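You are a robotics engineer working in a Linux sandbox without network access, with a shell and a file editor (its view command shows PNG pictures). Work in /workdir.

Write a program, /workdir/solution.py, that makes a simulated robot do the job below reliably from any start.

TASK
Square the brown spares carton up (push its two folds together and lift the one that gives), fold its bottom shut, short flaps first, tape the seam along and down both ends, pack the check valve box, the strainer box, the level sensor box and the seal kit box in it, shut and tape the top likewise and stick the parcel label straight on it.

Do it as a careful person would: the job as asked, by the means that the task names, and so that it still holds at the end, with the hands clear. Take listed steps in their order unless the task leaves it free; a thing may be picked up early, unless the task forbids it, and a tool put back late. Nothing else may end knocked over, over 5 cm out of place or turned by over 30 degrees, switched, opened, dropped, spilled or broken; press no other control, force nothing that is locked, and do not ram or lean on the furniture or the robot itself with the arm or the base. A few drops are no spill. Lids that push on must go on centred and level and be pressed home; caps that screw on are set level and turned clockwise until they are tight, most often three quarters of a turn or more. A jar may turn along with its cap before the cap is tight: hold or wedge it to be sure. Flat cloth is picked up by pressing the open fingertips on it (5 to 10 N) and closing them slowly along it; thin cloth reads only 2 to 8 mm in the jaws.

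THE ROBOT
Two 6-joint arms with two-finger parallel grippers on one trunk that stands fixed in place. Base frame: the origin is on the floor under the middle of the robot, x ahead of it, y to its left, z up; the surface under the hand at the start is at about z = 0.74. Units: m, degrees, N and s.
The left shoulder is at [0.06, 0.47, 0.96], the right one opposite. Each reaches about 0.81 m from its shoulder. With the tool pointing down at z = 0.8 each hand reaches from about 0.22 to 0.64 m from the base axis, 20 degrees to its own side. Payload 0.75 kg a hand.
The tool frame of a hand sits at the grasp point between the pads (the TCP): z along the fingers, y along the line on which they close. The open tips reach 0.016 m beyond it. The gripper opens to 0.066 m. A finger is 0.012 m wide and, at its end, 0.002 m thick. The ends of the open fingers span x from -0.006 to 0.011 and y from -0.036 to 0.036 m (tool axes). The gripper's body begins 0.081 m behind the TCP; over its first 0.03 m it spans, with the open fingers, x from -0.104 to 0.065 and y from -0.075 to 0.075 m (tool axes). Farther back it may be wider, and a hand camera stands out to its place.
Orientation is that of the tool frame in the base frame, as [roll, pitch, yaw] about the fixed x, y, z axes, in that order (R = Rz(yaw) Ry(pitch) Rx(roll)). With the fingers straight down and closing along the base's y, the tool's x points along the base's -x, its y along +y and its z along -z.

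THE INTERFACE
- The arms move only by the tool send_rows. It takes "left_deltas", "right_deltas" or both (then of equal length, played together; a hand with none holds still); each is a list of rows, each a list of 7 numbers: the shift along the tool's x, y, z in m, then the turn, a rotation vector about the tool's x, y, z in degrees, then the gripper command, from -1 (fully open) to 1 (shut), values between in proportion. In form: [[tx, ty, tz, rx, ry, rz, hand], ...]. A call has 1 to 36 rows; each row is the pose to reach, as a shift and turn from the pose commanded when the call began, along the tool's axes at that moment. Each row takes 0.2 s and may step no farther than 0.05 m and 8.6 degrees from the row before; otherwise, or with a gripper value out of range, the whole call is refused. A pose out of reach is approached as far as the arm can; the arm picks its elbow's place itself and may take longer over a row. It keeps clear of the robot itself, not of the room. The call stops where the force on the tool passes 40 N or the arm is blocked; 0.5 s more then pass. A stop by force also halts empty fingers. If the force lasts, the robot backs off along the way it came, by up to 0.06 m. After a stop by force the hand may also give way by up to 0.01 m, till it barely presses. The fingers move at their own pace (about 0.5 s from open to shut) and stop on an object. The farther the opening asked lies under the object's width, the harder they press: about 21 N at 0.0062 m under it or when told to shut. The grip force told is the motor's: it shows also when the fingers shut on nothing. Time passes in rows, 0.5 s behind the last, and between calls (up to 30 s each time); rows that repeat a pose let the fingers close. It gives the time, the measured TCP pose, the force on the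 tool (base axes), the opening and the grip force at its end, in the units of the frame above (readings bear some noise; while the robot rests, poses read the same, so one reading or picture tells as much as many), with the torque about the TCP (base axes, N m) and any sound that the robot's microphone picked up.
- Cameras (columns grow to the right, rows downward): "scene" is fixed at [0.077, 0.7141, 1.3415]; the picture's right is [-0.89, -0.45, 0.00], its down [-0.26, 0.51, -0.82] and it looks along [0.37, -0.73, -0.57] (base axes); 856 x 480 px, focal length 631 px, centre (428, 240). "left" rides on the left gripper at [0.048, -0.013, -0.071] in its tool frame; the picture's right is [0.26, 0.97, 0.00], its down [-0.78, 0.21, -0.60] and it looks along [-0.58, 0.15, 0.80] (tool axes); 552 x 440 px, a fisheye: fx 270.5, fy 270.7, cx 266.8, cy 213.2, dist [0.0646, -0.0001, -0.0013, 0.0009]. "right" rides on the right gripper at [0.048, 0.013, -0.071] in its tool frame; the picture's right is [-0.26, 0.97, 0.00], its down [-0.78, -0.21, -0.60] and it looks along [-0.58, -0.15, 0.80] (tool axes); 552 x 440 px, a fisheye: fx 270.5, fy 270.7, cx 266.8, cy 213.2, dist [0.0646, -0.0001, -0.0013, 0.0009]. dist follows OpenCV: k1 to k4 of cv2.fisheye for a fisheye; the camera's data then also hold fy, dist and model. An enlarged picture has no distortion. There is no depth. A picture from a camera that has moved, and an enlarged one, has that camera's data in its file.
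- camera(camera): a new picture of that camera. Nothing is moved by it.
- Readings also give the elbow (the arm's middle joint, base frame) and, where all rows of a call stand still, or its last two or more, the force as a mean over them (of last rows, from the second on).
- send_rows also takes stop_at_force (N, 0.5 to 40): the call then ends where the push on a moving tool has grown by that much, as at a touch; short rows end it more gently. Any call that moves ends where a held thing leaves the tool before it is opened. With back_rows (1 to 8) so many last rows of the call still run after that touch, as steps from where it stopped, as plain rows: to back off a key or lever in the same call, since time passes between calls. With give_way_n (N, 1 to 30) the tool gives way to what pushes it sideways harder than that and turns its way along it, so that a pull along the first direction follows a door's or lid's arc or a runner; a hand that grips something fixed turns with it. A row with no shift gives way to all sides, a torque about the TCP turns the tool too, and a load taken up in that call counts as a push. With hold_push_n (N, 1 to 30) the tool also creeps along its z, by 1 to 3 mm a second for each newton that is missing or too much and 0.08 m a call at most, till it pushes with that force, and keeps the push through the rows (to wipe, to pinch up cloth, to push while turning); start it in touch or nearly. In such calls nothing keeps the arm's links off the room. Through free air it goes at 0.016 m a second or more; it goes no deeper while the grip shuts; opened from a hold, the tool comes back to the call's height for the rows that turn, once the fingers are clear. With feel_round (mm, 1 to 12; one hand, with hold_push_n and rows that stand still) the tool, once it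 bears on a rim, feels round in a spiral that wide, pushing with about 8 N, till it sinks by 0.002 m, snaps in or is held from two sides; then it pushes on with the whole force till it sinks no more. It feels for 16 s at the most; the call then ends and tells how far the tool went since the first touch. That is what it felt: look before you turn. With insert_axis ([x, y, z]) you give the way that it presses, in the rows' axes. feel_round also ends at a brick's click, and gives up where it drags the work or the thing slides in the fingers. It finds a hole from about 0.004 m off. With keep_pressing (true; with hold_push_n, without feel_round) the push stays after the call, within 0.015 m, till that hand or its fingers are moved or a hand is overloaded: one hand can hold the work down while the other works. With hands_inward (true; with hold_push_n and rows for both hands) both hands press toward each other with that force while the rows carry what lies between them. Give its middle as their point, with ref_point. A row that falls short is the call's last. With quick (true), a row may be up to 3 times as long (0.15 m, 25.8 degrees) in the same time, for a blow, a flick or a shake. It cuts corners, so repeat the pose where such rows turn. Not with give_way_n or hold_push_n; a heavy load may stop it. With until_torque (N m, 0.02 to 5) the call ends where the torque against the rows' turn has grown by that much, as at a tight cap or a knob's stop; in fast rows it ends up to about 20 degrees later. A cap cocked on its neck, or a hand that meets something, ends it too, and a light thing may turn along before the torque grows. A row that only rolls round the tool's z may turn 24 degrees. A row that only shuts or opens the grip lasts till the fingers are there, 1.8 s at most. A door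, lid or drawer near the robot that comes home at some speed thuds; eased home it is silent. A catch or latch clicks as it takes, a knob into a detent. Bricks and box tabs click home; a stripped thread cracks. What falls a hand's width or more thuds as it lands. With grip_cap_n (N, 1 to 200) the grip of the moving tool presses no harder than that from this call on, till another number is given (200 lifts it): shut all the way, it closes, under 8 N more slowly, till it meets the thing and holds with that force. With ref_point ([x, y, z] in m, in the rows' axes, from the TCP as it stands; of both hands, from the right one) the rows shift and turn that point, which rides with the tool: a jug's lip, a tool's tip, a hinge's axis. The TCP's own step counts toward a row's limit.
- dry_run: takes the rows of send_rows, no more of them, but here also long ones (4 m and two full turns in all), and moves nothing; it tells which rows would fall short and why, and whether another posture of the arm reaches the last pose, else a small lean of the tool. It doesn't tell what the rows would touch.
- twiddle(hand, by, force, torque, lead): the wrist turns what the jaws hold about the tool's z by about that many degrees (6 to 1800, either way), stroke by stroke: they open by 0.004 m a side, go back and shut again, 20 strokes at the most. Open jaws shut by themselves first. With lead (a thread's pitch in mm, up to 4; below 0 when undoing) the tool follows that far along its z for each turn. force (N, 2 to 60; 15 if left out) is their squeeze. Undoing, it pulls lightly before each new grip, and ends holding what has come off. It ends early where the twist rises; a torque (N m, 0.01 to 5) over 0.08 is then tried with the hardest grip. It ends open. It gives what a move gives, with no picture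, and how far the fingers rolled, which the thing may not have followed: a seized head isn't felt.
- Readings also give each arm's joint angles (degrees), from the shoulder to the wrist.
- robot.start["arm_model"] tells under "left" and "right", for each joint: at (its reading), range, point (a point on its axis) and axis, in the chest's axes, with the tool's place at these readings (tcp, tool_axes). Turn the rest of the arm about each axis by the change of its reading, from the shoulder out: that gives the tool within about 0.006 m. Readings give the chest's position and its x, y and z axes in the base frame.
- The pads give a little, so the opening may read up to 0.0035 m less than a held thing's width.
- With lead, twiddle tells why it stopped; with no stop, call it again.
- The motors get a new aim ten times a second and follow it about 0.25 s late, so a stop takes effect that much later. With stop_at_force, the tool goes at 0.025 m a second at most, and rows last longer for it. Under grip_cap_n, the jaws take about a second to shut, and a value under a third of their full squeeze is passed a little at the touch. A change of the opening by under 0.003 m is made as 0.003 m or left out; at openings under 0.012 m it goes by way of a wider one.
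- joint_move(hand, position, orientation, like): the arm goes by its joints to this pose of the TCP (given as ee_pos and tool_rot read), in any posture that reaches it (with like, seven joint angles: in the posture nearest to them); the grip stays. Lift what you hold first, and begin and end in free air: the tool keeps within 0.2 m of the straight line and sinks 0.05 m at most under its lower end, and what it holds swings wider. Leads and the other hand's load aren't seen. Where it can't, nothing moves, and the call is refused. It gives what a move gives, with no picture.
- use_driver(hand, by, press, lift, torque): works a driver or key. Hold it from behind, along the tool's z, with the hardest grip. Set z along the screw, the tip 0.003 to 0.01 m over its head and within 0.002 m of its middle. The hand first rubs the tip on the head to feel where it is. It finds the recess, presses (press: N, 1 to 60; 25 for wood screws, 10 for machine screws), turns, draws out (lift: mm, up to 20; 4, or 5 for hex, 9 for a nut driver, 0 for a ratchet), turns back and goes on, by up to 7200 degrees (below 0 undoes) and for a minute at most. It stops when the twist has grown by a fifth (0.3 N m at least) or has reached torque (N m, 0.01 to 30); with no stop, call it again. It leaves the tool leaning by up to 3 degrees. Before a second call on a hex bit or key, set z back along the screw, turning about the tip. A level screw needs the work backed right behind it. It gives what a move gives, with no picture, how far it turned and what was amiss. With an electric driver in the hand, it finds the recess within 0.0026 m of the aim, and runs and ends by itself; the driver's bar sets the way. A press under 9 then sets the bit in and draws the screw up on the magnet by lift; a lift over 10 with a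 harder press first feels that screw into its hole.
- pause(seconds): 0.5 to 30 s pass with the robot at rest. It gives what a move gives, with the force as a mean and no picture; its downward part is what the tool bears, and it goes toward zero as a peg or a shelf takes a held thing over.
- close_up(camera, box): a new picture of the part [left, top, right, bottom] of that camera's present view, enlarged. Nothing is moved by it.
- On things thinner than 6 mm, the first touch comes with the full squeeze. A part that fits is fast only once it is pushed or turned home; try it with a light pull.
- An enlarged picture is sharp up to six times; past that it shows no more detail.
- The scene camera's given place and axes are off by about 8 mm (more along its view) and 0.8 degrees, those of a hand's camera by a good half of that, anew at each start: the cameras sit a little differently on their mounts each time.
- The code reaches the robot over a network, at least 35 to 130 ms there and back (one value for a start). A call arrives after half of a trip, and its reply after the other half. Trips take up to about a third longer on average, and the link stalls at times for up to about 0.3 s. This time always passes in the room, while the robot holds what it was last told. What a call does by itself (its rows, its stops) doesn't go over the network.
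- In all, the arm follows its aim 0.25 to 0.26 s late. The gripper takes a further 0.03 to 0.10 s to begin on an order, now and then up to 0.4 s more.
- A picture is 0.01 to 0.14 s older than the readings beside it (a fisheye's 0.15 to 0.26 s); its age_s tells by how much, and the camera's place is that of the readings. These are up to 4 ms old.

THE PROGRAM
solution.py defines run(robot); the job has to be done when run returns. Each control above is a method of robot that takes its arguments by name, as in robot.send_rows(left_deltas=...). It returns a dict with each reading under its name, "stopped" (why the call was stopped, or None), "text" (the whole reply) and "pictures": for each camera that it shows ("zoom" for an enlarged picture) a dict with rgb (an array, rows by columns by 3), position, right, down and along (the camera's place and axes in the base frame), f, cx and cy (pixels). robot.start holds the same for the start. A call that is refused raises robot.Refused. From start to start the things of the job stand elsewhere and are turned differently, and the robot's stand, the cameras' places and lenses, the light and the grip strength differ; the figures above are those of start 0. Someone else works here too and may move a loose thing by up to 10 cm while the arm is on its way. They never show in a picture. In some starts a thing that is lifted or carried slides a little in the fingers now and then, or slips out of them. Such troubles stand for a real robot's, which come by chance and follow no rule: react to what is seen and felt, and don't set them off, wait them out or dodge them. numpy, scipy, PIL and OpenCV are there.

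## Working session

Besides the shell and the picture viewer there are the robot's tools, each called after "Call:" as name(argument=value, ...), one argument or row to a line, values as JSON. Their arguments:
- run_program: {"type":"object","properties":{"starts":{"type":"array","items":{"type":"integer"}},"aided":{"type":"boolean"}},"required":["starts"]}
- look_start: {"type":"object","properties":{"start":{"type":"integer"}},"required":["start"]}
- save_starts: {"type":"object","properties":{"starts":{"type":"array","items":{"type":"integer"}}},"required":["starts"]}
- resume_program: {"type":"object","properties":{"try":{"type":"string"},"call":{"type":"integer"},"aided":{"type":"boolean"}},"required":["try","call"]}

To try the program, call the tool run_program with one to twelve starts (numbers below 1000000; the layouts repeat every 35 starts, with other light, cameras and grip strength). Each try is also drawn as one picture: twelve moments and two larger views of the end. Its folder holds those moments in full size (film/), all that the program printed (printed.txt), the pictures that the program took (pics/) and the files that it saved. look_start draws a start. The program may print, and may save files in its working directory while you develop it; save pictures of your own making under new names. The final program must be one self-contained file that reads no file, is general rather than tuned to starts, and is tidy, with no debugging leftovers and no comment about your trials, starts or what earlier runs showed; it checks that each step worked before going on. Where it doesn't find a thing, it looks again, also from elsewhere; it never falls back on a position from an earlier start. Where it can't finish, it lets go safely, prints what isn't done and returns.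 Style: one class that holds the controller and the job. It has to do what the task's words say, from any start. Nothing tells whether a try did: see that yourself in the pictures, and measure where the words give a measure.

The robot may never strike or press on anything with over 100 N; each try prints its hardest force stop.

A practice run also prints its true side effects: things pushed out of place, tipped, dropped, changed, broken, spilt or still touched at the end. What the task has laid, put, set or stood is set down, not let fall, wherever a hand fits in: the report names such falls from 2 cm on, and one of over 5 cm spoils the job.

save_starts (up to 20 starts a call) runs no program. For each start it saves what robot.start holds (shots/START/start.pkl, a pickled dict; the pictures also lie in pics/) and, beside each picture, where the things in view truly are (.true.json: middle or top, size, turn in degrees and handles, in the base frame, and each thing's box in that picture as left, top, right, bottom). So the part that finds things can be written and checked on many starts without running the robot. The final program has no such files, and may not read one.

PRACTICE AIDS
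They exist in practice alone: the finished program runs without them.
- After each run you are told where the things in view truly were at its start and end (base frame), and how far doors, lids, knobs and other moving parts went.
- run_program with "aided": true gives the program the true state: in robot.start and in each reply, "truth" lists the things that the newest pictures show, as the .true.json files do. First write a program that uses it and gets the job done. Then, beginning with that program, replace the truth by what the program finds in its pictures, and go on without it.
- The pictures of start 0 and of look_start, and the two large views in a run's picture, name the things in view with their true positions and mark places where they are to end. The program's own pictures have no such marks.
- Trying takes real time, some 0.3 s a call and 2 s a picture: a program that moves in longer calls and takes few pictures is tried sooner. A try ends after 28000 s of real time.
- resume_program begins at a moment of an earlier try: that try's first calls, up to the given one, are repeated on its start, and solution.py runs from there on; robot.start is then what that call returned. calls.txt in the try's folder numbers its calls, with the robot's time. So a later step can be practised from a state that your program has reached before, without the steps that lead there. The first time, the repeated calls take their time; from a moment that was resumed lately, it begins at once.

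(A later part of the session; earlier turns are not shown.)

Call:
run_program(
  starts=[105,106,107,108,112,116,121,123,126,132,136,138],
)

```text
start 105: the program ran to its end; ended at 1225 s after 519 calls; force stops 0; side effects: none; picture: runs/069_start105/film.png
truly, at the start (base frame, m): brown spares carton middle [0.31, -0.121, 0.742], turned -75.0 degrees; check valve box middle [0.313, 0.17, 0.757], turned 12.0 degrees; brown spares carton inside top [0.269, -0.132, 0.818], turned -75.0 degrees; strainer box middle [0.3, 0.299, 0.76], turned 171.0 degrees; level sensor box middle [0.412, 0.125, 0.755], turned 141.0 degrees; seal kit box middle [0.465, -0.036, 0.754], turned 97.0 degrees; parcel label middle [0.538, 0.152, 0.815], turned -55.0 degrees; brown spares carton left wall middle [0.301, -0.087, 0.748], turned to 2.0 degrees (shut 90.0, open 0.0); brown spares carton left top flap middle [0.38, -0.066, 0.748], turned to 0.0 degrees (shut 90.0, open 0.0); brown spares carton front top flap middle [0.393, -0.098, 0.742], turned to 0.0 degrees (shut 90.0, open 0.0); brown spares carton left bottom flap middle [0.221, -0.109, 0.748], turned to 0.0 degrees (shut 90.0, open 0.0); brown spares carton front bottom flap middle [0.227, -0.144, 0.742], turned to 0.0 degrees (shut 90.0, open 0.0); brown spares carton back wall middle [0.349, -0.266, 0.751], turned to 178.0 degrees (shut 90.0, open 0.0); brown spares carton back top flap middle [0.433, -0.243, 0.751], turned to 0.0 degrees (shut 90.0, open 0.0); brown spares carton back bottom flap middle [0.266, -0.289, 0.751], turned to 0.0 degrees (shut 90.0, open 0.0); label feeder middle [0.56, 0.167, 0.777], turned -55.0 degrees
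truly, at the end (base frame, m): brown spares carton middle [0.437, -0.169, 0.79], turned -54.0 degrees; parcel label middle [0.39, -0.198, 0.84], turned -147.0 degrees; brown spares carton right top flap middle [0.418, -0.274, 0.834], turned to 90.0 degrees (shut 90.0, open 0.0); brown spares carton back top flap middle [0.344, -0.238, 0.838], turned to 90.0 degrees (shut 90.0, open 0.0); blue tape gun middle [0.446, -0.49, 0.769], turned 32.0 degrees; brown spares carton right wall middle [0.44, -0.305, 0.79], turned to 89.4 degrees (shut 90.0, open 0.0); brown spares carton back wall middle [0.313, -0.26, 0.79], turned to 90.6 degrees (shut 90.0, open 0.0)
truly, parts that move: brown spares carton left wall turns from 90 (shut) to 0 (open) degrees: 2 at the start, 2 to 135.1 on the way, 89.4 at the end; brown spares carton left top flap turns from 90 (shut) to 0 (open) degrees: 0 at the start, 0 to 147.2 on the way, 90 at the end; brown spares carton front top flap turns from 90 (shut) to 0 (open) degrees: 0 at the start, -73.5 to 90.3 on the way, 90.3 at the end; brown spares carton left bottom flap turns from 90 (shut) to 0 (open) degrees: 0 at the start, 0 to 142.7 on the way, 89.7 at the end; brown spares carton front bottom flap turns from 90 (shut) to 0 (open) degrees: 0 at the start, -0.4 to 90.3 on the way, 90 at the end; brown spares carton back wall turns from 90 (shut) to 0 (open) degrees: 178 at the start, 45 to 178 on the way, 90.6 at the end; brown spares carton back top flap turns from 90 (shut) to 0 (open) degrees: 0 at the start, -73.4 to 90.3 on the way, 90 at the end; brown spares carton back bottom flap turns from 90 (shut) to 0 (open) degrees: 0 at the start, -8.4 to 90.3 on the way, 90 at the end

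start 106: the program ran to its end; ended at 2194 s after 863 calls; force stops 0; side effects: none; picture: runs/069_start106/film.png
truly, at the start (base frame, m): brown spares carton middle [0.387, -0.072, 0.742], turned -65.0 degrees; check valve box middle [0.371, 0.132, 0.757], turned 123.0 degrees; brown spares carton inside top [0.349, -0.09, 0.818], turned -65.0 degrees; strainer box middle [0.366, 0.243, 0.76], turned -119.0 degrees; level sensor box middle [0.381, 0.34, 0.755], turned -160.0 degrees; seal kit box middle [0.501, 0.14, 0.754], turned -71.0 degrees; parcel label middle [0.613, 0.186, 0.815], turned -100.0 degrees; brown spares carton left bottom flap middle [0.298, -0.075, 0.748], turned to 0.0 degrees (shut 90.0, open 0.0); brown spares carton front bottom flap middle [0.309, -0.108, 0.742], turned to 0.0 degrees (shut 90.0, open 0.0); brown spares carton left wall middle [0.372, -0.04, 0.748], turned to 2.0 degrees (shut 90.0, open 0.0); brown spares carton back bottom flap middle [0.373, -0.244, 0.751], turned to 0.0 degrees (shut 90.0, open 0.0); brown spares carton back wall middle [0.451, -0.208, 0.751], turned to 178.0 degrees (shut 90.0, open 0.0); brown spares carton right bottom flap middle [0.391, -0.274, 0.744], turned to -0.0 degrees (shut 90.0, open 0.0); brown spares carton left top flap middle [0.447, -0.005, 0.748], turned to 0.0 degrees (shut 90.0, open 0.0); brown spares carton front top flap middle [0.465, -0.035, 0.742], turned to 0.0 degrees (shut 90.0, open 0.0); brown spares carton right wall middle [0.466, -0.239, 0.744], turned to 2.0 degrees (shut 90.0, open 0.0)
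truly, at the end (base frame, m): brown spares carton middle [0.446, -0.182, 0.79], turned -54.0 degrees; parcel label middle [0.613, 0.186, 0.815], turned -100.0 degrees; brown spares carton right top flap middle [0.428, -0.288, 0.834], turned to 90.0 degrees (shut 90.0, open 0.0); brown spares carton left top flap middle [0.342, -0.169, 0.834], turned to 90.0 degrees (shut 90.0, open 0.0); brown spares carton left wall middle [0.319, -0.138, 0.79], turned to 89.0 degrees (shut 90.0, open 0.0); brown spares carton right wall middle [0.451, -0.319, 0.79], turned to 89.0 degrees (shut 90.0, open 0.0); blue tape gun middle [0.525, -0.384, 0.769], turned 19.0 degrees; brown spares carton back top flap middle [0.354, -0.252, 0.838], turned to 90.1 degrees (shut 90.0, open 0.0); brown spares carton front top flap middle [0.415, -0.205, 0.838], turned to 90.3 degrees (shut 90.0, open 0.0); brown spares carton back wall middle [0.324, -0.275, 0.79], turned to 91.0 degrees (shut 90.0, open 0.0); carton leaflet middle [0.798, -0.147, 0.873], turned -89.0 degrees
truly, parts that move: brown spares carton left bottom flap turns from 90 (shut) to 0 (open) degrees: 0 at the start, 0 to 144.2 on the way, 89.7 at the end; brown spares carton front bottom flap turns from 90 (shut) to 0 (open) degrees: 0 at the start, -2.3 to 90.3 on the way, 90 at the end; brown spares carton left wall turns from 90 (shut) to 0 (open) degrees: 2 at the start, 2 to 135 on the way, 89 at the end; brown spares carton back bottom flap turns from 90 (shut) to 0 (open) degrees: 0 at the start, -14.8 to 90.3 on the way, 90 at the end; brown spares carton back wall turns from 90 (shut) to 0 (open) degrees: 178 at the start, 45 to 178 on the way, 91 at the end; brown spares carton right bottom flap turns from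 90 (shut) to 0 (open) degrees: -0 at the start, -0 to 145.4 on the way, 89.7 at the end; brown spares carton left top flap turns from 90 (shut) to 0 (open) degrees: 0 at the start, 0 to 145 on the way, 90 at the end; brown spares carton front top flap turns from 90 (shut) to 0 (open) degrees: 0 at the start, -74.2 to 90.3 on the way, 90.3 at the end

start 107: the program ran to its end; ended at 1244 s after 528 calls; force stops 0; side effects: none; picture: runs/069_start107/film.png
truly, at the start (base frame, m): brown spares carton middle [0.376, -0.163, 0.742], turned -68.0 degrees; check valve box middle [0.332, 0.113, 0.757], turned 26.0 degrees; brown spares carton inside top [0.337, -0.179, 0.818], turned -68.0 degrees; strainer box middle [0.499, 0.136, 0.76], turned 89.0 degrees; level sensor box middle [0.535, -0.015, 0.755], turned 51.0 degrees; seal kit box middle [0.362, 0.281, 0.754], turned 95.0 degrees; parcel label middle [0.617, 0.18, 0.815], turned -127.0 degrees; brown spares carton front bottom flap middle [0.296, -0.196, 0.742], turned to 0.0 degrees (shut 90.0, open 0.0); brown spares carton left bottom flap middle [0.287, -0.162, 0.748], turned to 0.0 degrees (shut 90.0, open 0.0); brown spares carton left wall middle [0.363, -0.131, 0.748], turned to 2.0 degrees (shut 90.0, open 0.0); brown spares carton back wall middle [0.433, -0.302, 0.751], turned to 178.0 degrees (shut 90.0, open 0.0); brown spares carton back bottom flap middle [0.353, -0.335, 0.751], turned to 0.0 degrees (shut 90.0, open 0.0); brown spares carton left top flap middle [0.439, -0.1, 0.748], turned to 0.0 degrees (shut 90.0, open 0.0); brown spares carton front top flap middle [0.456, -0.131, 0.742], turned to 0.0 degrees (shut 90.0, open 0.0); brown spares carton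 back top flap middle [0.513, -0.269, 0.751], turned to 0.0 degrees (shut 90.0, open 0.0); blue tape gun middle [0.46, -0.481, 0.769], turned 12.0 degrees
truly, at the end (base frame, m): brown spares carton middle [0.454, -0.178, 0.79], turned -51.0 degrees; parcel label middle [0.411, -0.209, 0.84], turned -142.0 degrees; brown spares carton right top flap middle [0.441, -0.285, 0.834], turned to 90.0 degrees (shut 90.0, open 0.0); brown spares carton back top flap middle [0.365, -0.252, 0.838], turned to 90.1 degrees (shut 90.0, open 0.0); blue tape gun middle [0.465, -0.48, 0.769], turned 12.0 degrees; brown spares carton back wall middle [0.335, -0.276, 0.79], turned to 90.7 degrees (shut 90.0, open 0.0); brown spares carton right wall middle [0.465, -0.315, 0.79], turned to 89.3 degrees (shut 90.0, open 0.0)
truly, parts that move: brown spares carton front bottom flap turns from 90 (shut) to 0 (open) degrees: 0 at the start, -1.4 to 90.4 on the way, 90 at the end; brown spares carton left bottom flap turns from 90 (shut) to 0 (open) degrees: 0 at the start, 0 to 145.2 on the way, 89.7 at the end; brown spares carton left wall turns from 90 (shut) to 0 (open) degrees: 2 at the start, 2 to 135 on the way, 89.3 at the end; brown spares carton back wall turns from 90 (shut) to 0 (open) degrees: 178 at the start, 45 to 178 on the way, 90.7 at the end; brown spares carton back bottom flap turns from 90 (shut) to 0 (open) degrees: 0 at the start, -12.3 to 90.3 on the way, 90 at the end; brown spares carton left top flap turns from 90 (shut) to 0 (open) degrees: 0 at the start, 0 to 145.7 on the way, 90 at the end; brown spares carton front top flap turns from 90 (shut) to 0 (open) degrees: 0 at the start, -71.3 to 90.3 on the way, 90.3 at the end; brown spares carton back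 top flap turns from 90 (shut) to 0 (open) degrees: 0 at the start, -73.5 to 90.3 on the way, 90.1 at the end

start 108: the program ran to its end; ended at 1772 s after 704 calls; force stops 0; side effects: none; picture: runs/069_start108/film.png
truly, at the start (base frame, m): brown spares carton middle [0.393, -0.031, 0.742], turned -62.0 degrees; check valve box middle [0.356, 0.183, 0.757], turned -138.0 degrees; brown spares carton inside top [0.356, -0.051, 0.818], turned -62.0 degrees; strainer box middle [0.406, 0.38, 0.76], turned 90.0 degrees; level sensor box middle [0.45, 0.18, 0.755], turned -61.0 degrees; seal kit box middle [0.45, 0.298, 0.754], turned 107.0 degrees; parcel label middle [0.602, 0.276, 0.815], turned -66.0 degrees; brown spares carton left bottom flap middle [0.304, -0.039, 0.748], turned to 0.0 degrees (shut 90.0, open 0.0); brown spares carton left wall middle [0.376, 0.0, 0.748], turned to 2.0 degrees (shut 90.0, open 0.0); brown spares carton front bottom flap middle [0.317, -0.072, 0.742], turned to 0.0 degrees (shut 90.0, open 0.0); brown spares carton left top flap middle [0.449, 0.039, 0.748], turned to 0.0 degrees (shut 90.0, open 0.0); brown spares carton front top flap middle [0.469, 0.01, 0.742], turned to 0.0 degrees (shut 90.0, open 0.0); brown spares carton back bottom flap middle [0.388, -0.204, 0.751], turned to 0.0 degrees (shut 90.0, open 0.0); brown spares carton back wall middle [0.464, -0.163, 0.751], turned to 178.0 degrees (shut 90.0, open 0.0); brown spares carton back top flap middle [0.54, -0.121, 0.751], turned to 0.0 degrees (shut 90.0, open 0.0); label feeder middle [0.626, 0.286, 0.777], turned -66.0 degrees
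truly, at the end (base frame, m): brown spares carton middle [0.44, -0.169, 0.79], turned -53.0 degrees; parcel label middle [0.602, 0.276, 0.815], turned -66.0 degrees; brown spares carton right top flap middle [0.424, -0.275, 0.834], turned to 90.0 degrees (shut 90.0, open 0.0); brown spares carton left top flap middle [0.336, -0.157, 0.834], turned to 90.0 degrees (shut 90.0, open 0.0); brown spares carton left wall middle [0.312, -0.127, 0.79], turned to 89.0 degrees (shut 90.0, open 0.0); brown spares carton right wall middle [0.448, -0.305, 0.79], turned to 89.0 degrees (shut 90.0, open 0.0); blue tape gun middle [0.5, -0.377, 0.769], turned 23.0 degrees; brown spares carton back top flap middle [0.35, -0.241, 0.838], turned to 90.1 degrees (shut 90.0, open 0.0); brown spares carton front top flap middle [0.41, -0.192, 0.838], turned to 90.3 degrees (shut 90.0, open 0.0); brown spares carton back wall middle [0.32, -0.264, 0.79], turned to 91.0 degrees (shut 90.0, open 0.0)
truly, parts that move: brown spares carton left bottom flap turns from 90 (shut) to 0 (open) degrees: 0 at the start, 0 to 146.3 on the way, 89.7 at the end; brown spares carton left wall turns from 90 (shut) to 0 (open) degrees: 2 at the start, 2 to 135 on the way, 89 at the end; brown spares carton front bottom flap turns from 90 (shut) to 0 (open) degrees: 0 at the start, -0.8 to 90.3 on the way, 90 at the end; brown spares carton left top flap turns from 90 (shut) to 0 (open) degrees: 0 at the start, 0 to 144.7 on the way, 90 at the end; brown spares carton front top flap turns from 90 (shut) to 0 (open) degrees: 0 at the start, -76.1 to 90.3 on the way, 90.3 at the end; brown spares carton back bottom flap turns from 90 (shut) to 0 (open) degrees: 0 at the start, -14.4 to 90.3 on the way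, 90 at the end; brown spares carton back wall turns from 90 (shut) to 0 (open) degrees: 178 at the start, 45 to 178 on the way, 91 at the end; brown spares carton back top flap turns from 90 (shut) to 0 (open) degrees: 0 at the start, -71.8 to 90.3 on the way, 90.1 at the end
Trouble: left hand out of reach, approached as far as the arm can.

start 112: the program ran to its end; ended at 1307 s after 567 calls; force stops 0; side effects: none; picture: runs/069_start112/film.png
truly, at the start (base frame, m): brown spares carton middle [0.406, -0.07, 0.742], turned -73.0 degrees; check valve box middle [0.335, 0.16, 0.757], turned -4.0 degrees; brown spares carton inside top [0.365, -0.082, 0.818], turned -73.0 degrees; strainer box middle [0.612, 0.248, 0.76], turned 17.0 degrees; level sensor box middle [0.473, 0.134, 0.755], turned -106.0 degrees; seal kit box middle [0.361, 0.284, 0.754], turned -109.0 degrees; parcel label middle [0.608, 0.125, 0.815], turned -96.0 degrees; brown spares carton left bottom flap middle [0.317, -0.06, 0.748], turned to 0.0 degrees (shut 90.0, open 0.0); brown spares carton front bottom flap middle [0.323, -0.095, 0.742], turned to 0.0 degrees (shut 90.0, open 0.0); brown spares carton left wall middle [0.396, -0.037, 0.748], turned to 2.0 degrees (shut 90.0, open 0.0); brown spares carton back bottom flap middle [0.366, -0.239, 0.751], turned to 0.0 degrees (shut 90.0, open 0.0); brown spares carton left top flap middle [0.474, -0.013, 0.748], turned to 0.0 degrees (shut 90.0, open 0.0); brown spares carton front top flap middle [0.488, -0.045, 0.742], turned to 0.0 degrees (shut 90.0, open 0.0); brown spares carton back wall middle [0.448, -0.214, 0.751], turned to 178.0 degrees (shut 90.0, open 0.0); brown spares carton back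 top flap middle [0.531, -0.189, 0.751], turned to 0.0 degrees (shut 90.0, open 0.0); label feeder middle [0.634, 0.122, 0.777], turned -96.0 degrees
truly, at the end (base frame, m): brown spares carton middle [0.445, -0.173, 0.79], turned -52.0 degrees; parcel label middle [0.398, -0.203, 0.84], turned -143.0 degrees; brown spares carton right top flap middle [0.429, -0.28, 0.834], turned to 90.0 degrees (shut 90.0, open 0.0); brown spares carton back top flap middle [0.355, -0.246, 0.838], turned to 90.0 degrees (shut 90.0, open 0.0); brown spares carton right wall middle [0.453, -0.31, 0.79], turned to 89.2 degrees (shut 90.0, open 0.0); brown spares carton back wall middle [0.324, -0.269, 0.79], turned to 90.8 degrees (shut 90.0, open 0.0)
truly, parts that move: brown spares carton left bottom flap turns from 90 (shut) to 0 (open) degrees: 0 at the start, 0 to 146.6 on the way, 89.7 at the end; brown spares carton front bottom flap turns from 90 (shut) to 0 (open) degrees: 0 at the start, -0.2 to 90.3 on the way, 90 at the end; brown spares carton left wall turns from 90 (shut) to 0 (open) degrees: 2 at the start, 2 to 135 on the way, 89.2 at the end; brown spares carton back bottom flap turns from 90 (shut) to 0 (open) degrees: 0 at the start, -11.2 to 90.3 on the way, 90 at the end; brown spares carton left top flap turns from 90 (shut) to 0 (open) degrees: 0 at the start, 0 to 144.2 on the way, 90 at the end; brown spares carton front top flap turns from 90 (shut) to 0 (open) degrees: 0 at the start, -69.1 to 90.3 on the way, 90.3 at the end; brown spares carton back wall turns from 90 (shut) to 0 (open) degrees: 178 at the start, 45 to 178 on the way, 90.8 at the end; brown spares carton back top flap turns from 90 (shut) to 0 (open) degrees: 0 at the start, -71.7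 to 90.3 on the way, 90 at the end
Trouble: stopped in row 6 (left hand): the held thing left the tool; the commanded pose is now the measured one.
Trouble: stopped in row 6 (right hand): the held thing left the tool; the commanded pose is now the measured one.

start 116: the program ran to its end; ended at 1021 s after 469 calls; force stops 1, the hardest at 40 N; side effects: none; picture: runs/069_start116/film.png
truly, at the start (base frame, m): brown spares carton middle [0.362, -0.049, 0.742], turned -79.0 degrees; check valve box middle [0.559, 0.004, 0.757], turned -131.0 degrees; brown spares carton inside top [0.321, -0.057, 0.818], turned -79.0 degrees; strainer box middle [0.437, 0.267, 0.76], turned 85.0 degrees; level sensor box middle [0.447, 0.163, 0.755], turned 18.0 degrees; seal kit box middle [0.355, 0.248, 0.754], turned 9.0 degrees; parcel label middle [0.601, 0.179, 0.815], turned -97.0 degrees; brown spares carton left wall middle [0.355, -0.014, 0.748], turned to 2.0 degrees (shut 90.0, open 0.0); brown spares carton front bottom flap middle [0.278, -0.066, 0.742], turned to 0.0 degrees (shut 90.0, open 0.0); brown spares carton left bottom flap middle [0.275, -0.03, 0.748], turned to 0.0 degrees (shut 90.0, open 0.0); brown spares carton back wall middle [0.392, -0.196, 0.751], turned to 178.0 degrees (shut 90.0, open 0.0); brown spares carton back bottom flap middle [0.307, -0.213, 0.751], turned to 0.0 degrees (shut 90.0, open 0.0); brown spares carton front top flap middle [0.447, -0.032, 0.742], turned to 0.0 degrees (shut 90.0, open 0.0); brown spares carton left top flap middle [0.436, 0.002, 0.748], turned to 0.0 degrees (shut 90.0, open 0.0); brown spares carton back top flap middle [0.476, -0.179, 0.751], turned to 0.0 degrees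 (shut 90.0, open 0.0); label feeder middle [0.627, 0.175, 0.777], turned -97.0 degrees
truly, at the end (base frame, m): brown spares carton middle [0.441, -0.032, 0.79], turned -79.0 degrees; check valve box middle [0.522, 0.336, 0.757], turned -153.0 degrees; brown spares carton inside top [0.365, -0.047, 0.748], turned -79.0 degrees; strainer box middle [0.437, 0.267, 0.76], turned 85.0 degrees; level sensor box middle [0.515, 0.468, 0.755], turned 40.0 degrees; seal kit box middle [0.355, 0.248, 0.754], turned 9.0 degrees; parcel label middle [0.601, 0.179, 0.815], turned -97.0 degrees; brown spares carton right top flap middle [0.388, -0.157, 0.872], turned to -0.0 degrees (shut 90.0, open 0.0); brown spares carton left top flap middle [0.343, 0.062, 0.872], turned to -0.0 degrees (shut 90.0, open 0.0); brown spares carton front top flap middle [0.463, -0.027, 0.869], turned to -36.8 degrees (shut 90.0, open 0.0); label feeder middle [0.627, 0.175, 0.777], turned -97.0 degrees; brown spares carton right wall middle [0.387, -0.157, 0.79], turned to 89.6 degrees (shut 90.0, open 0.0); brown spares carton left wall middle [0.343, 0.062, 0.79], turned to 89.6 degrees (shut 90.0, open 0.0); blue tape gun middle [0.526, -0.591, 0.769], turned 13.0 degrees; brown spares carton back top flap middle [0.272, -0.067, 0.872], turned to -28.1 degrees (shut 90.0, open 0.0); brown spares carton right bottom flap middle [0.38, -0.12, 0.746], turned to 89.8 degrees (shut 90.0, open 0.0)
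truly, parts that move: brown spares carton left wall turns from 90 (shut) to 0 (open) degrees: 2 at the start, 2 to 135 on the way, 89.6 at the end; brown spares carton front bottom flap turns from 90 (shut) to 0 (open) degrees: 0 at the start, -1.1 to 90.3 on the way, 90.1 at the end; brown spares carton left bottom flap turns from 90 (shut) to 0 (open) degrees: 0 at the start, 0 to 143 on the way, 89.8 at the end; brown spares carton back wall turns from 90 (shut) to 0 (open) degrees: 178 at the start, 45 to 178 on the way, 90.4 at the end; brown spares carton back bottom flap turns from 90 (shut) to 0 (open) degrees: 0 at the start, -15.3 to 90.3 on the way, 90 at the end; brown spares carton front top flap turns from 90 (shut) to 0 (open) degrees: 0 at the start, -64.9 to 1.4 on the way, -36.8 at the end; brown spares carton left top flap turns from 90 (shut) to 0 (open) degrees: 0 at the start, 0 to 0 on the way, -0 at the end; brown spares carton back top flap turns from 90 (shut) to 0 (open) degrees: 0 at the start, -51.4 to 1.6 on the way, -28.1 at the end
Trouble: the fingers missed the check valve box.
Trouble: the fingers missed the check valve box.
Trouble: the fingers missed the check valve box.
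Trouble: the fingers missed the check valve box.
Trouble: the fingers missed the check valve box.
Trouble: the fingers missed the check valve box.

start 121: the program ran to its end; ended at 1036 s after 492 calls; force stops 1, the hardest at 40 N; side effects: none; picture: runs/069_start121/film.png
truly, at the start (base frame, m): brown spares carton middle [0.369, -0.116, 0.742], turned -96.0 degrees; check valve box middle [0.354, 0.087, 0.757], turned -89.0 degrees; brown spares carton inside top [0.327, -0.111, 0.818], turned -96.0 degrees; strainer box middle [0.355, 0.201, 0.76], turned -157.0 degrees; level sensor box middle [0.598, -0.027, 0.755], turned -173.0 degrees; seal kit box middle [0.548, 0.236, 0.754], turned 24.0 degrees; parcel label middle [0.59, 0.089, 0.815], turned -88.0 degrees; brown spares carton left wall middle [0.372, -0.081, 0.748], turned to 2.0 degrees (shut 90.0, open 0.0); brown spares carton left bottom flap middle [0.29, -0.072, 0.748], turned to 0.0 degrees (shut 90.0, open 0.0); brown spares carton front bottom flap middle [0.283, -0.107, 0.742], turned to 0.0 degrees (shut 90.0, open 0.0); brown spares carton left top flap middle [0.454, -0.09, 0.748], turned to 0.0 degrees (shut 90.0, open 0.0); brown spares carton back wall middle [0.352, -0.265, 0.751], turned to 178.0 degrees (shut 90.0, open 0.0); brown spares carton front top flap middle [0.454, -0.125, 0.742], turned to 0.0 degrees (shut 90.0, open 0.0); brown spares carton back bottom flap middle [0.266, -0.256, 0.751], turned to 0.0 degrees (shut 90.0, open 0.0); brown spares carton back top flap middle [0.438, -0.274, 0.751], turned to 0.0 degrees (shut 90.0, open 0.0); brown spares carton right wall middle [0.348, -0.3, 0.744], turned to 2.0 degrees (shut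 90.0, open 0.0)
truly, at the end (base frame, m): brown spares carton middle [0.438, -0.033, 0.79], turned -77.0 degrees; check valve box middle [0.44, 0.22, 0.757], turned -23.0 degrees; brown spares carton inside top [0.364, -0.05, 0.748], turned -77.0 degrees; strainer box middle [0.5, 0.343, 0.76], turned -156.0 degrees; level sensor box middle [0.595, 0.381, 0.755], turned -164.0 degrees; seal kit box middle [0.548, 0.236, 0.754], turned 24.0 degrees; parcel label middle [0.59, 0.089, 0.815], turned -88.0 degrees; brown spares carton right top flap middle [0.389, -0.162, 0.872], turned to 0.0 degrees (shut 90.0, open 0.0); brown spares carton left top flap middle [0.339, 0.056, 0.872], turned to -0.0 degrees (shut 90.0, open 0.0); brown spares carton front top flap middle [0.462, -0.027, 0.868], turned to -39.4 degrees (shut 90.0, open 0.0); brown spares carton right wall middle [0.389, -0.162, 0.79], turned to 87.4 degrees (shut 90.0, open 0.0); label feeder middle [0.616, 0.09, 0.777], turned -88.0 degrees; brown spares carton left wall middle [0.339, 0.056, 0.79], turned to 87.4 degrees (shut 90.0, open 0.0); blue tape gun middle [0.451, -0.619, 0.769], turned 8.0 degrees; brown spares carton back top flap middle [0.27, -0.078, 0.87], turned to -32.6 degrees (shut 90.0, open 0.0); brown spares carton right bottom flap middle [0.379, -0.125, 0.746], turned to 89.8 degrees (shut 90.0, open 0.0)
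truly, parts that move: brown spares carton left wall turns from 90 (shut) to 0 (open) degrees: 2 at the start, 2 to 135 on the way, 87.4 at the end; brown spares carton left bottom flap turns from 90 (shut) to 0 (open) degrees: 0 at the start, 0 to 144.3 on the way, 89.8 at the end; brown spares carton front bottom flap turns from 90 (shut) to 0 (open) degrees: 0 at the start, -0.1 to 90.3 on the way, 90.1 at the end; brown spares carton left top flap turns from 90 (shut) to 0 (open) degrees: 0 at the start, 0 to 0 on the way, -0 at the end; brown spares carton back wall turns from 90 (shut) to 0 (open) degrees: 178 at the start, 45 to 178 on the way, 92.6 at the end; brown spares carton front top flap turns from 90 (shut) to 0 (open) degrees: 0 at the start, -69 to 1.7 on the way, -39.4 at the end; brown spares carton back bottom flap turns from 90 (shut) to 0 (open) degrees: 0 at the start, -14 to 90.3 on the way, 90 at the end; brown spares carton back top flap turns from 90 (shut) to 0 (open) degrees: 0 at the start, -58.5 to 1.1 on the way, -32.6 at the end
Trouble: the fingers missed the check valve box.
Trouble: the fingers missed the check valve box.
Trouble: the fingers missed the check valve box.
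Trouble: the fingers missed the check valve box.
Trouble: the fingers missed the check valve box.
Trouble: the fingers missed the check valve box.

start 123: the program ran to its end; ended at 670 s after 358 calls; force stops 3, the hardest at 40 N; side effects: none; picture: runs/069_start123/film.png
truly, at the start (base frame, m): brown spares carton middle [0.328, -0.2, 0.742], turned -90.0 degrees; check valve box middle [0.625, 0.08, 0.757], turned -113.0 degrees; brown spares carton inside top [0.286, -0.201, 0.818], turned -90.0 degrees; strainer box middle [0.472, 0.209, 0.76], turned 97.0 degrees; level sensor box middle [0.381, 0.194, 0.755], turned -120.0 degrees; seal kit box middle [0.28, 0.061, 0.754], turned 90.0 degrees; parcel label middle [0.454, 0.062, 0.815], turned -117.0 degrees; brown spares carton left wall middle [0.328, -0.165, 0.748], turned to 2.0 degrees (shut 90.0, open 0.0); brown spares carton left bottom flap middle [0.245, -0.166, 0.748], turned to 0.0 degrees (shut 90.0, open 0.0); brown spares carton left top flap middle [0.41, -0.165, 0.748], turned to 0.0 degrees (shut 90.0, open 0.0); brown spares carton front bottom flap middle [0.242, -0.201, 0.742], turned to 0.0 degrees (shut 90.0, open 0.0); brown spares carton front top flap middle [0.414, -0.2, 0.742], turned to 0.0 degrees (shut 90.0, open 0.0); label feeder middle [0.478, 0.051, 0.777], turned -117.0 degrees; brown spares carton back wall middle [0.329, -0.35, 0.751], turned to 178.0 degrees (shut 90.0, open 0.0); brown spares carton back bottom flap middle [0.242, -0.351, 0.751], turned to 0.0 degrees (shut 90.0, open 0.0); brown spares carton back top flap middle [0.415, -0.35, 0.751], turned to 0.0 degrees (shut 90.0, open 0.0)
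truly, at the end (base frame, m): brown spares carton middle [0.237, -0.034, 0.858], turned -84.0 degrees; check valve box middle [0.403, 0.301, 0.757], turned -167.0 degrees; brown spares carton inside top [0.297, -0.028, 0.922], turned -84.0 degrees; strainer box middle [0.472, 0.209, 0.76], turned 97.0 degrees; level sensor box middle [0.381, 0.194, 0.755], turned -120.0 degrees; seal kit box middle [0.504, 0.341, 0.754], turned 173.0 degrees; parcel label middle [0.454, 0.062, 0.815], turned -117.0 degrees; brown spares carton right bottom flap middle [0.296, -0.14, 0.96], turned to 0.1 degrees (shut 90.0, open 0.0); brown spares carton left bottom flap middle [0.273, 0.083, 0.96], turned to -0.7 degrees (shut 90.0, open 0.0); brown spares carton back bottom flap middle [0.361, -0.021, 0.989], turned to -7.8 degrees (shut 90.0, open 0.0); brown spares carton front bottom flap middle [0.209, -0.037, 0.94], turned to -2.0 degrees (shut 90.0, open 0.0); brown spares carton left wall middle [0.298, 0.085, 0.882], turned to 90.2 degrees (shut 90.0, open 0.0); brown spares carton right wall middle [0.322, -0.138, 0.882], turned to 90.2 degrees (shut 90.0, open 0.0); brown spares carton back wall middle [0.382, -0.018, 0.905], turned to 89.8 degrees (shut 90.0, open 0.0); brown spares carton left top flap middle [0.323, 0.088, 0.803], turned to 0.1 degrees (shut 90.0, open 0.0); brown spares carton right top flap middle [0.347, -0.135, 0.803], turned to 0.0 degrees (shut 90.0, open 0.0)
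truly, parts that move: brown spares carton left wall turns from 90 (shut) to 0 (open) degrees: 2 at the start, 2 to 135.1 on the way, 90.2 at the end; brown spares carton left bottom flap turns from 90 (shut) to 0 (open) degrees: 0 at the start, -0.7 to 1 on the way, -0.7 at the end; brown spares carton left top flap turns from 90 (shut) to 0 (open) degrees: 0 at the start, 0 to 0.1 on the way, 0.1 at the end; brown spares carton front bottom flap turns from 90 (shut) to 0 (open) degrees: 0 at the start, -14.5 to 0.4 on the way, -2 at the end; brown spares carton front top flap turns from 90 (shut) to 0 (open) degrees: 0 at the start, 0 to 1.2 on the way, 1.2 at the end; brown spares carton back wall turns from 90 (shut) to 0 (open) degrees: 178 at the start, 45 to 178 on the way, 89.8 at the end; brown spares carton back bottom flap turns from 90 (shut) to 0 (open) degrees: 0 at the start, -22.1 to 0 on the way, -7.8 at the end; brown spares carton back top flap turns from 90 (shut) to 0 (open) degrees: 0 at the start, -73.5 to 0.1 on the way, -38.1 at the end
Trouble: stopped in row 22 (left hand): the force on the tool passed its limit at 40 N (the readings are from after the stop); the commanded pose is now the measured one.
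Trouble: the carton is nowhere to be seen.
Trouble: the carton is nowhere to be seen.
Trouble: the carton is nowhere to be seen.
Trouble: the carton is nowhere to be seen.
Trouble: the carton is nowhere to be seen.
Trouble: the carton is nowhere to be seen.
Trouble: the carton is nowhere to be seen.
Trouble: the carton is nowhere to be seen.
Trouble: the carton is nowhere to be seen.

start 126: the program ran to its end; ended at 1215 s after 517 calls; force stops 0; side effects: none; picture: runs/069_start126/film.png
truly, at the start (base frame, m): brown spares carton middle [0.488, -0.055, 0.742], turned -91.0 degrees; check valve box middle [0.398, 0.332, 0.757], turned -56.0 degrees; brown spares carton inside top [0.446, -0.054, 0.818], turned -91.0 degrees; strainer box middle [0.331, 0.2, 0.76], turned -121.0 degrees; level sensor box middle [0.417, 0.093, 0.755], turned -175.0 degrees; seal kit box middle [0.466, 0.237, 0.754], turned -45.0 degrees; parcel label middle [0.56, 0.18, 0.815], turned -90.0 degrees; label feeder middle [0.586, 0.18, 0.777], turned -90.0 degrees; brown spares carton left bottom flap middle [0.406, -0.018, 0.748], turned to 0.0 degrees (shut 90.0, open 0.0); brown spares carton front bottom flap middle [0.401, -0.053, 0.742], turned to 0.0 degrees (shut 90.0, open 0.0); brown spares carton left wall middle [0.489, -0.02, 0.748], turned to 2.0 degrees (shut 90.0, open 0.0); brown spares carton back bottom flap middle [0.398, -0.203, 0.751], turned to 0.0 degrees (shut 90.0, open 0.0); brown spares carton left top flap middle [0.571, -0.022, 0.748], turned to 0.0 degrees (shut 90.0, open 0.0); brown spares carton back wall middle [0.484, -0.205, 0.751], turned to 178.0 degrees (shut 90.0, open 0.0); brown spares carton front top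 flap middle [0.574, -0.057, 0.742], turned to 0.0 degrees (shut 90.0, open 0.0)
truly, at the end (base frame, m): brown spares carton middle [0.435, -0.174, 0.79], turned -52.0 degrees; parcel label middle [0.391, -0.205, 0.84], turned -142.0 degrees; brown spares carton right top flap middle [0.421, -0.281, 0.834], turned to 90.0 degrees (shut 90.0, open 0.0); brown spares carton back top flap middle [0.347, -0.248, 0.838], turned to 90.0 degrees (shut 90.0, open 0.0); blue tape gun middle [0.428, -0.46, 0.769], turned 17.0 degrees; brown spares carton right wall middle [0.446, -0.311, 0.79], turned to 88.9 degrees (shut 90.0, open 0.0); brown spares carton back wall middle [0.317, -0.272, 0.79], turned to 91.1 degrees (shut 90.0, open 0.0)
truly, parts that move: brown spares carton left bottom flap turns from 90 (shut) to 0 (open) degrees: 0 at the start, 0 to 144.9 on the way, 89.7 at the end; brown spares carton front bottom flap turns from 90 (shut) to 0 (open) degrees: 0 at the start, -0.4 to 90.3 on the way, 90 at the end; brown spares carton left wall turns from 90 (shut) to 0 (open) degrees: 2 at the start, 2 to 135 on the way, 88.9 at the end; brown spares carton back bottom flap turns from 90 (shut) to 0 (open) degrees: 0 at the start, -14.9 to 90.3 on the way, 90 at the end; brown spares carton left top flap turns from 90 (shut) to 0 (open) degrees: 0 at the start, 0 to 143 on the way, 90 at the end; brown spares carton back wall turns from 90 (shut) to 0 (open) degrees: 178 at the start, 45 to 178 on the way, 91.1 at the end; brown spares carton front top flap turns from 90 (shut) to 0 (open) degrees: 0 at the start, -69.8 to 90.3 on the way, 90.3 at the end; brown spares carton back top flap turns from 90 (shut) to 0 (open) degrees: 0 at the start, -73.3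 to 90.3 on the way, 90 at the end

start 132: the program ran to its end; ended at 1288 s after 517 calls; force stops 0; side effects: none; picture: runs/069_start132/film.png
truly, at the start (base frame, m): check valve box middle [0.296, 0.051, 0.757], turned 126.0 degrees; brown spares carton inside top [0.408, -0.105, 0.818], turned -105.0 degrees; strainer box middle [0.328, 0.285, 0.76], turned -150.0 degrees; level sensor box middle [0.49, 0.291, 0.755], turned 99.0 degrees; seal kit box middle [0.397, 0.208, 0.754], turned 167.0 degrees; parcel label middle [0.517, 0.115, 0.815], turned -89.0 degrees; brown spares carton front bottom flap middle [0.365, -0.094, 0.742], turned to 0.0 degrees (shut 90.0, open 0.0); brown spares carton back bottom flap middle [0.326, -0.238, 0.751], turned to 0.0 degrees (shut 90.0, open 0.0); brown spares carton left bottom flap middle [0.378, -0.061, 0.748], turned to 0.0 degrees (shut 90.0, open 0.0); brown spares carton right bottom flap middle [0.32, -0.273, 0.744], turned to -0.0 degrees (shut 90.0, open 0.0); brown spares carton back wall middle [0.409, -0.261, 0.751], turned to 178.0 degrees (shut 90.0, open 0.0); brown spares carton left wall middle [0.458, -0.083, 0.748], turned to 2.0 degrees (shut 90.0, open 0.0); brown spares carton right wall middle [0.4, -0.295, 0.744], turned to 2.0 degrees (shut 90.0, open 0.0); brown spares carton front top flap middle [0.532, -0.139, 0.742], turned to 0.0 degrees (shut 90.0, open 0.0); brown spares carton left top flap middle [0.537, -0.105, 0.748], turned to 0.0 degrees (shut 90.0, open 0.0); label feeder middle [0.543, 0.116, 0.777], turned -89.0 degrees
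truly, at the end (base frame, m): brown spares carton middle [0.445, -0.178, 0.79], turned -53.0 degrees; parcel label middle [0.397, -0.205, 0.84], turned -145.0 degrees; brown spares carton right top flap middle [0.428, -0.284, 0.834], turned to 90.0 degrees (shut 90.0, open 0.0); brown spares carton back top flap middle [0.354, -0.249, 0.838], turned to 90.0 degrees (shut 90.0, open 0.0); brown spares carton right wall middle [0.451, -0.314, 0.79], turned to 88.9 degrees (shut 90.0, open 0.0); brown spares carton back wall middle [0.324, -0.272, 0.79], turned to 91.1 degrees (shut 90.0, open 0.0)
truly, parts that move: brown spares carton front bottom flap turns from 90 (shut) to 0 (open) degrees: 0 at the start, 0 to 90.3 on the way, 90 at the end; brown spares carton back bottom flap turns from 90 (shut) to 0 (open) degrees: 0 at the start, -11.5 to 90.3 on the way, 90 at the end; brown spares carton left bottom flap turns from 90 (shut) to 0 (open) degrees: 0 at the start, 0 to 145.7 on the way, 89.7 at the end; brown spares carton right bottom flap turns from 90 (shut) to 0 (open) degrees: -0 at the start, -0 to 142.2 on the way, 89.7 at the end; brown spares carton back wall turns from 90 (shut) to 0 (open) degrees: 178 at the start, 45 to 178 on the way, 91.1 at the end; brown spares carton left wall turns from 90 (shut) to 0 (open) degrees: 2 at the start, 2 to 135 on the way, 88.9 at the end; brown spares carton right wall turns from 90 (shut) to 0 (open) degrees: 2 at the start, 2 to 135 on the way, 88.9 at the end; brown spares carton front top flap turns from 90 (shut) to 0 (open) degrees: 0 at the start, -68.1 to 90.4 on the way, 90.3 at the end
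Trouble: the long flaps jam.

start 136: the program ran to its end; ended at 1304 s after 578 calls; force stops 0; side effects: none; picture: runs/069_start136/film.png
truly, at the start (base frame, m): brown spares carton middle [0.41, -0.175, 0.742], turned -90.0 degrees; check valve box middle [0.264, 0.044, 0.757], turned -168.0 degrees; brown spares carton inside top [0.368, -0.175, 0.818], turned -90.0 degrees; strainer box middle [0.444, 0.045, 0.76], turned 72.0 degrees; level sensor box middle [0.413, 0.179, 0.755], turned 7.0 degrees; seal kit box middle [0.507, 0.205, 0.754], turned 52.0 degrees; parcel label middle [0.56, 0.08, 0.815], turned -90.0 degrees; brown spares carton back wall middle [0.41, -0.325, 0.751], turned to 178.0 degrees (shut 90.0, open 0.0); brown spares carton back bottom flap middle [0.324, -0.325, 0.751], turned to 0.0 degrees (shut 90.0, open 0.0); brown spares carton left wall middle [0.41, -0.14, 0.748], turned to 2.0 degrees (shut 90.0, open 0.0); brown spares carton front bottom flap middle [0.324, -0.175, 0.742], turned to 0.0 degrees (shut 90.0, open 0.0); brown spares carton right wall middle [0.41, -0.36, 0.744], turned to 2.0 degrees (shut 90.0, open 0.0); brown spares carton left bottom flap middle [0.328, -0.14, 0.748], turned to 0.0 degrees (shut 90.0, open 0.0); brown spares carton back top flap middle [0.496, -0.325, 0.751], turned to 0.0 degrees (shut 90.0, open 0.0); brown spares carton right bottom flap middle [0.328, -0.36, 0.744], turned to -0.0 degrees (shut 90.0, open 0.0); brown spares carton front top flap middle [0.496, -0.175, 0.742], turned to 0.0 degrees (shut 90.0, open 0.0)
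truly, at the end (base frame, m): brown spares carton middle [0.432, -0.173, 0.79], turned -51.0 degrees; parcel label middle [0.388, -0.199, 0.84], turned -140.0 degrees; brown spares carton right top flap middle [0.419, -0.279, 0.834], turned to 90.0 degrees (shut 90.0, open 0.0); brown spares carton back top flap middle [0.344, -0.247, 0.838], turned to 90.0 degrees (shut 90.0, open 0.0); blue tape gun middle [0.433, -0.57, 0.769], turned 10.0 degrees; brown spares carton right wall middle [0.443, -0.309, 0.79], turned to 89.0 degrees (shut 90.0, open 0.0); brown spares carton back wall middle [0.314, -0.271, 0.79], turned to 91.0 degrees (shut 90.0, open 0.0)
truly, parts that move: brown spares carton back wall turns from 90 (shut) to 0 (open) degrees: 178 at the start, 45 to 178 on the way, 91 at the end; brown spares carton back bottom flap turns from 90 (shut) to 0 (open) degrees: 0 at the start, -12.9 to 90.3 on the way, 90 at the end; brown spares carton left wall turns from 90 (shut) to 0 (open) degrees: 2 at the start, 2 to 135 on the way, 89 at the end; brown spares carton front bottom flap turns from 90 (shut) to 0 (open) degrees: 0 at the start, -4.4 to 90.3 on the way, 90 at the end; brown spares carton right wall turns from 90 (shut) to 0 (open) degrees: 2 at the start, 2 to 135 on the way, 89 at the end; brown spares carton left bottom flap turns from 90 (shut) to 0 (open) degrees: 0 at the start, 0 to 145 on the way, 89.7 at the end; brown spares carton back top flap turns from 90 (shut) to 0 (open) degrees: 0 at the start, -72.1 to 90.3 on the way, 90 at the end; brown spares carton right bottom flap turns from 90 (shut) to 0 (open) degrees: -0 at the start, -0 to 143.4 on the way, 89.7 at the end
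Trouble: the level sensor box did not get to its place.

start 138: the program ran to its end; ended at 1320 s after 669 calls; force stops 1, the hardest at 40 N; side effects: none; picture: runs/069_start138/film.png
truly, at the start (base frame, m): brown spares carton middle [0.403, -0.142, 0.742], turned -99.0 degrees; check valve box middle [0.283, 0.07, 0.757], turned -81.0 degrees; brown spares carton inside top [0.362, -0.135, 0.818], turned -99.0 degrees; strainer box middle [0.357, 0.275, 0.76], turned -164.0 degrees; level sensor box middle [0.392, 0.046, 0.755], turned 81.0 degrees; seal kit box middle [0.564, -0.003, 0.754], turned -124.0 degrees; parcel label middle [0.497, 0.119, 0.815], turned -58.0 degrees; brown spares carton back wall middle [0.38, -0.29, 0.751], turned to 178.0 degrees (shut 90.0, open 0.0); brown spares carton back top flap middle [0.466, -0.303, 0.751], turned to 0.0 degrees (shut 90.0, open 0.0); brown spares carton back bottom flap middle [0.295, -0.277, 0.751], turned to 0.0 degrees (shut 90.0, open 0.0); brown spares carton left wall middle [0.409, -0.107, 0.748], turned to 2.0 degrees (shut 90.0, open 0.0); brown spares carton front top flap middle [0.489, -0.155, 0.742], turned to 0.0 degrees (shut 90.0, open 0.0); brown spares carton right bottom flap middle [0.293, -0.312, 0.744], turned to -0.0 degrees (shut 90.0, open 0.0); brown spares carton left top flap middle [0.49, -0.12, 0.748], turned to 0.0 degrees (shut 90.0, open 0.0); brown spares carton front bottom flap middle [0.318, -0.129, 0.742], turned to 0.0 degrees (shut 90.0, open 0.0); brown spares carton left bottom flap middle [0.327, -0.094, 0.748], turned to 0.0 degrees (shut 90.0, open 0.0)
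truly, at the end (base frame, m): brown spares carton middle [0.443, -0.028, 0.79], turned -77.0 degrees; check valve box middle [0.399, -0.036, 0.763], turned -78.0 degrees; brown spares carton inside top [0.368, -0.046, 0.748], turned -77.0 degrees; strainer box middle [0.48, 0.275, 0.76], turned 166.0 degrees; level sensor box middle [0.519, 0.421, 0.755], turned -176.0 degrees; seal kit box middle [0.582, 0.342, 0.754], turned -154.0 degrees; parcel label middle [0.497, 0.119, 0.815], turned -58.0 degrees; brown spares carton left top flap middle [0.342, 0.064, 0.872], turned to -0.0 degrees (shut 90.0, open 0.0); brown spares carton right top flap middle [0.393, -0.154, 0.872], turned to -0.0 degrees (shut 90.0, open 0.0); brown spares carton front top flap middle [0.465, -0.023, 0.869], turned to -36.9 degrees (shut 90.0, open 0.0); label feeder middle [0.519, 0.132, 0.777], turned -58.0 degrees; brown spares carton right wall middle [0.393, -0.154, 0.79], turned to 90.6 degrees (shut 90.0, open 0.0); brown spares carton left wall middle [0.342, 0.064, 0.79], turned to 90.6 degrees (shut 90.0, open 0.0); blue tape gun middle [0.489, -0.586, 0.769], turned -8.0 degrees; brown spares carton back top flap middle [0.272, -0.066, 0.87], turned to -33.7 degrees (shut 90.0, open 0.0); brown spares carton left bottom flap middle [0.351, 0.027, 0.746], turned to 89.8 degrees (shut 90.0, open 0.0)
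truly, parts that move: brown spares carton back wall turns from 90 (shut) to 0 (open) degrees: 178 at the start, 45 to 178 on the way, 89.4 at the end; brown spares carton back top flap turns from 90 (shut) to 0 (open) degrees: 0 at the start, -60.4 to 0.6 on the way, -33.7 at the end; brown spares carton back bottom flap turns from 90 (shut) to 0 (open) degrees: 0 at the start, -9 to 90.3 on the way, 90 at the end; brown spares carton left wall turns from 90 (shut) to 0 (open) degrees: 2 at the start, 2 to 135 on the way, 90.6 at the end; brown spares carton front top flap turns from 90 (shut) to 0 (open) degrees: 0 at the start, -65 to 1.3 on the way, -36.9 at the end; brown spares carton right bottom flap turns from 90 (shut) to 0 (open) degrees: -0 at the start, -0 to 143.3 on the way, 89.8 at the end; brown spares carton left top flap turns from 90 (shut) to 0 (open) degrees: 0 at the start, 0 to 0 on the way, -0 at the end; brown spares carton front bottom flap turns from 90 (shut) to 0 (open) degrees: 0 at the start, -0.2 to 90.3 on the way, 90.1 at the end
Trouble: the check valve box did not get to its place.
Trouble: the check valve box did not get to its place.
Trouble: the strainer box did not get to its place.
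Trouble: the strainer box did not get to its place.
Trouble: the strainer box did not get to its place.
Trouble: the strainer box did not get to its place.
```

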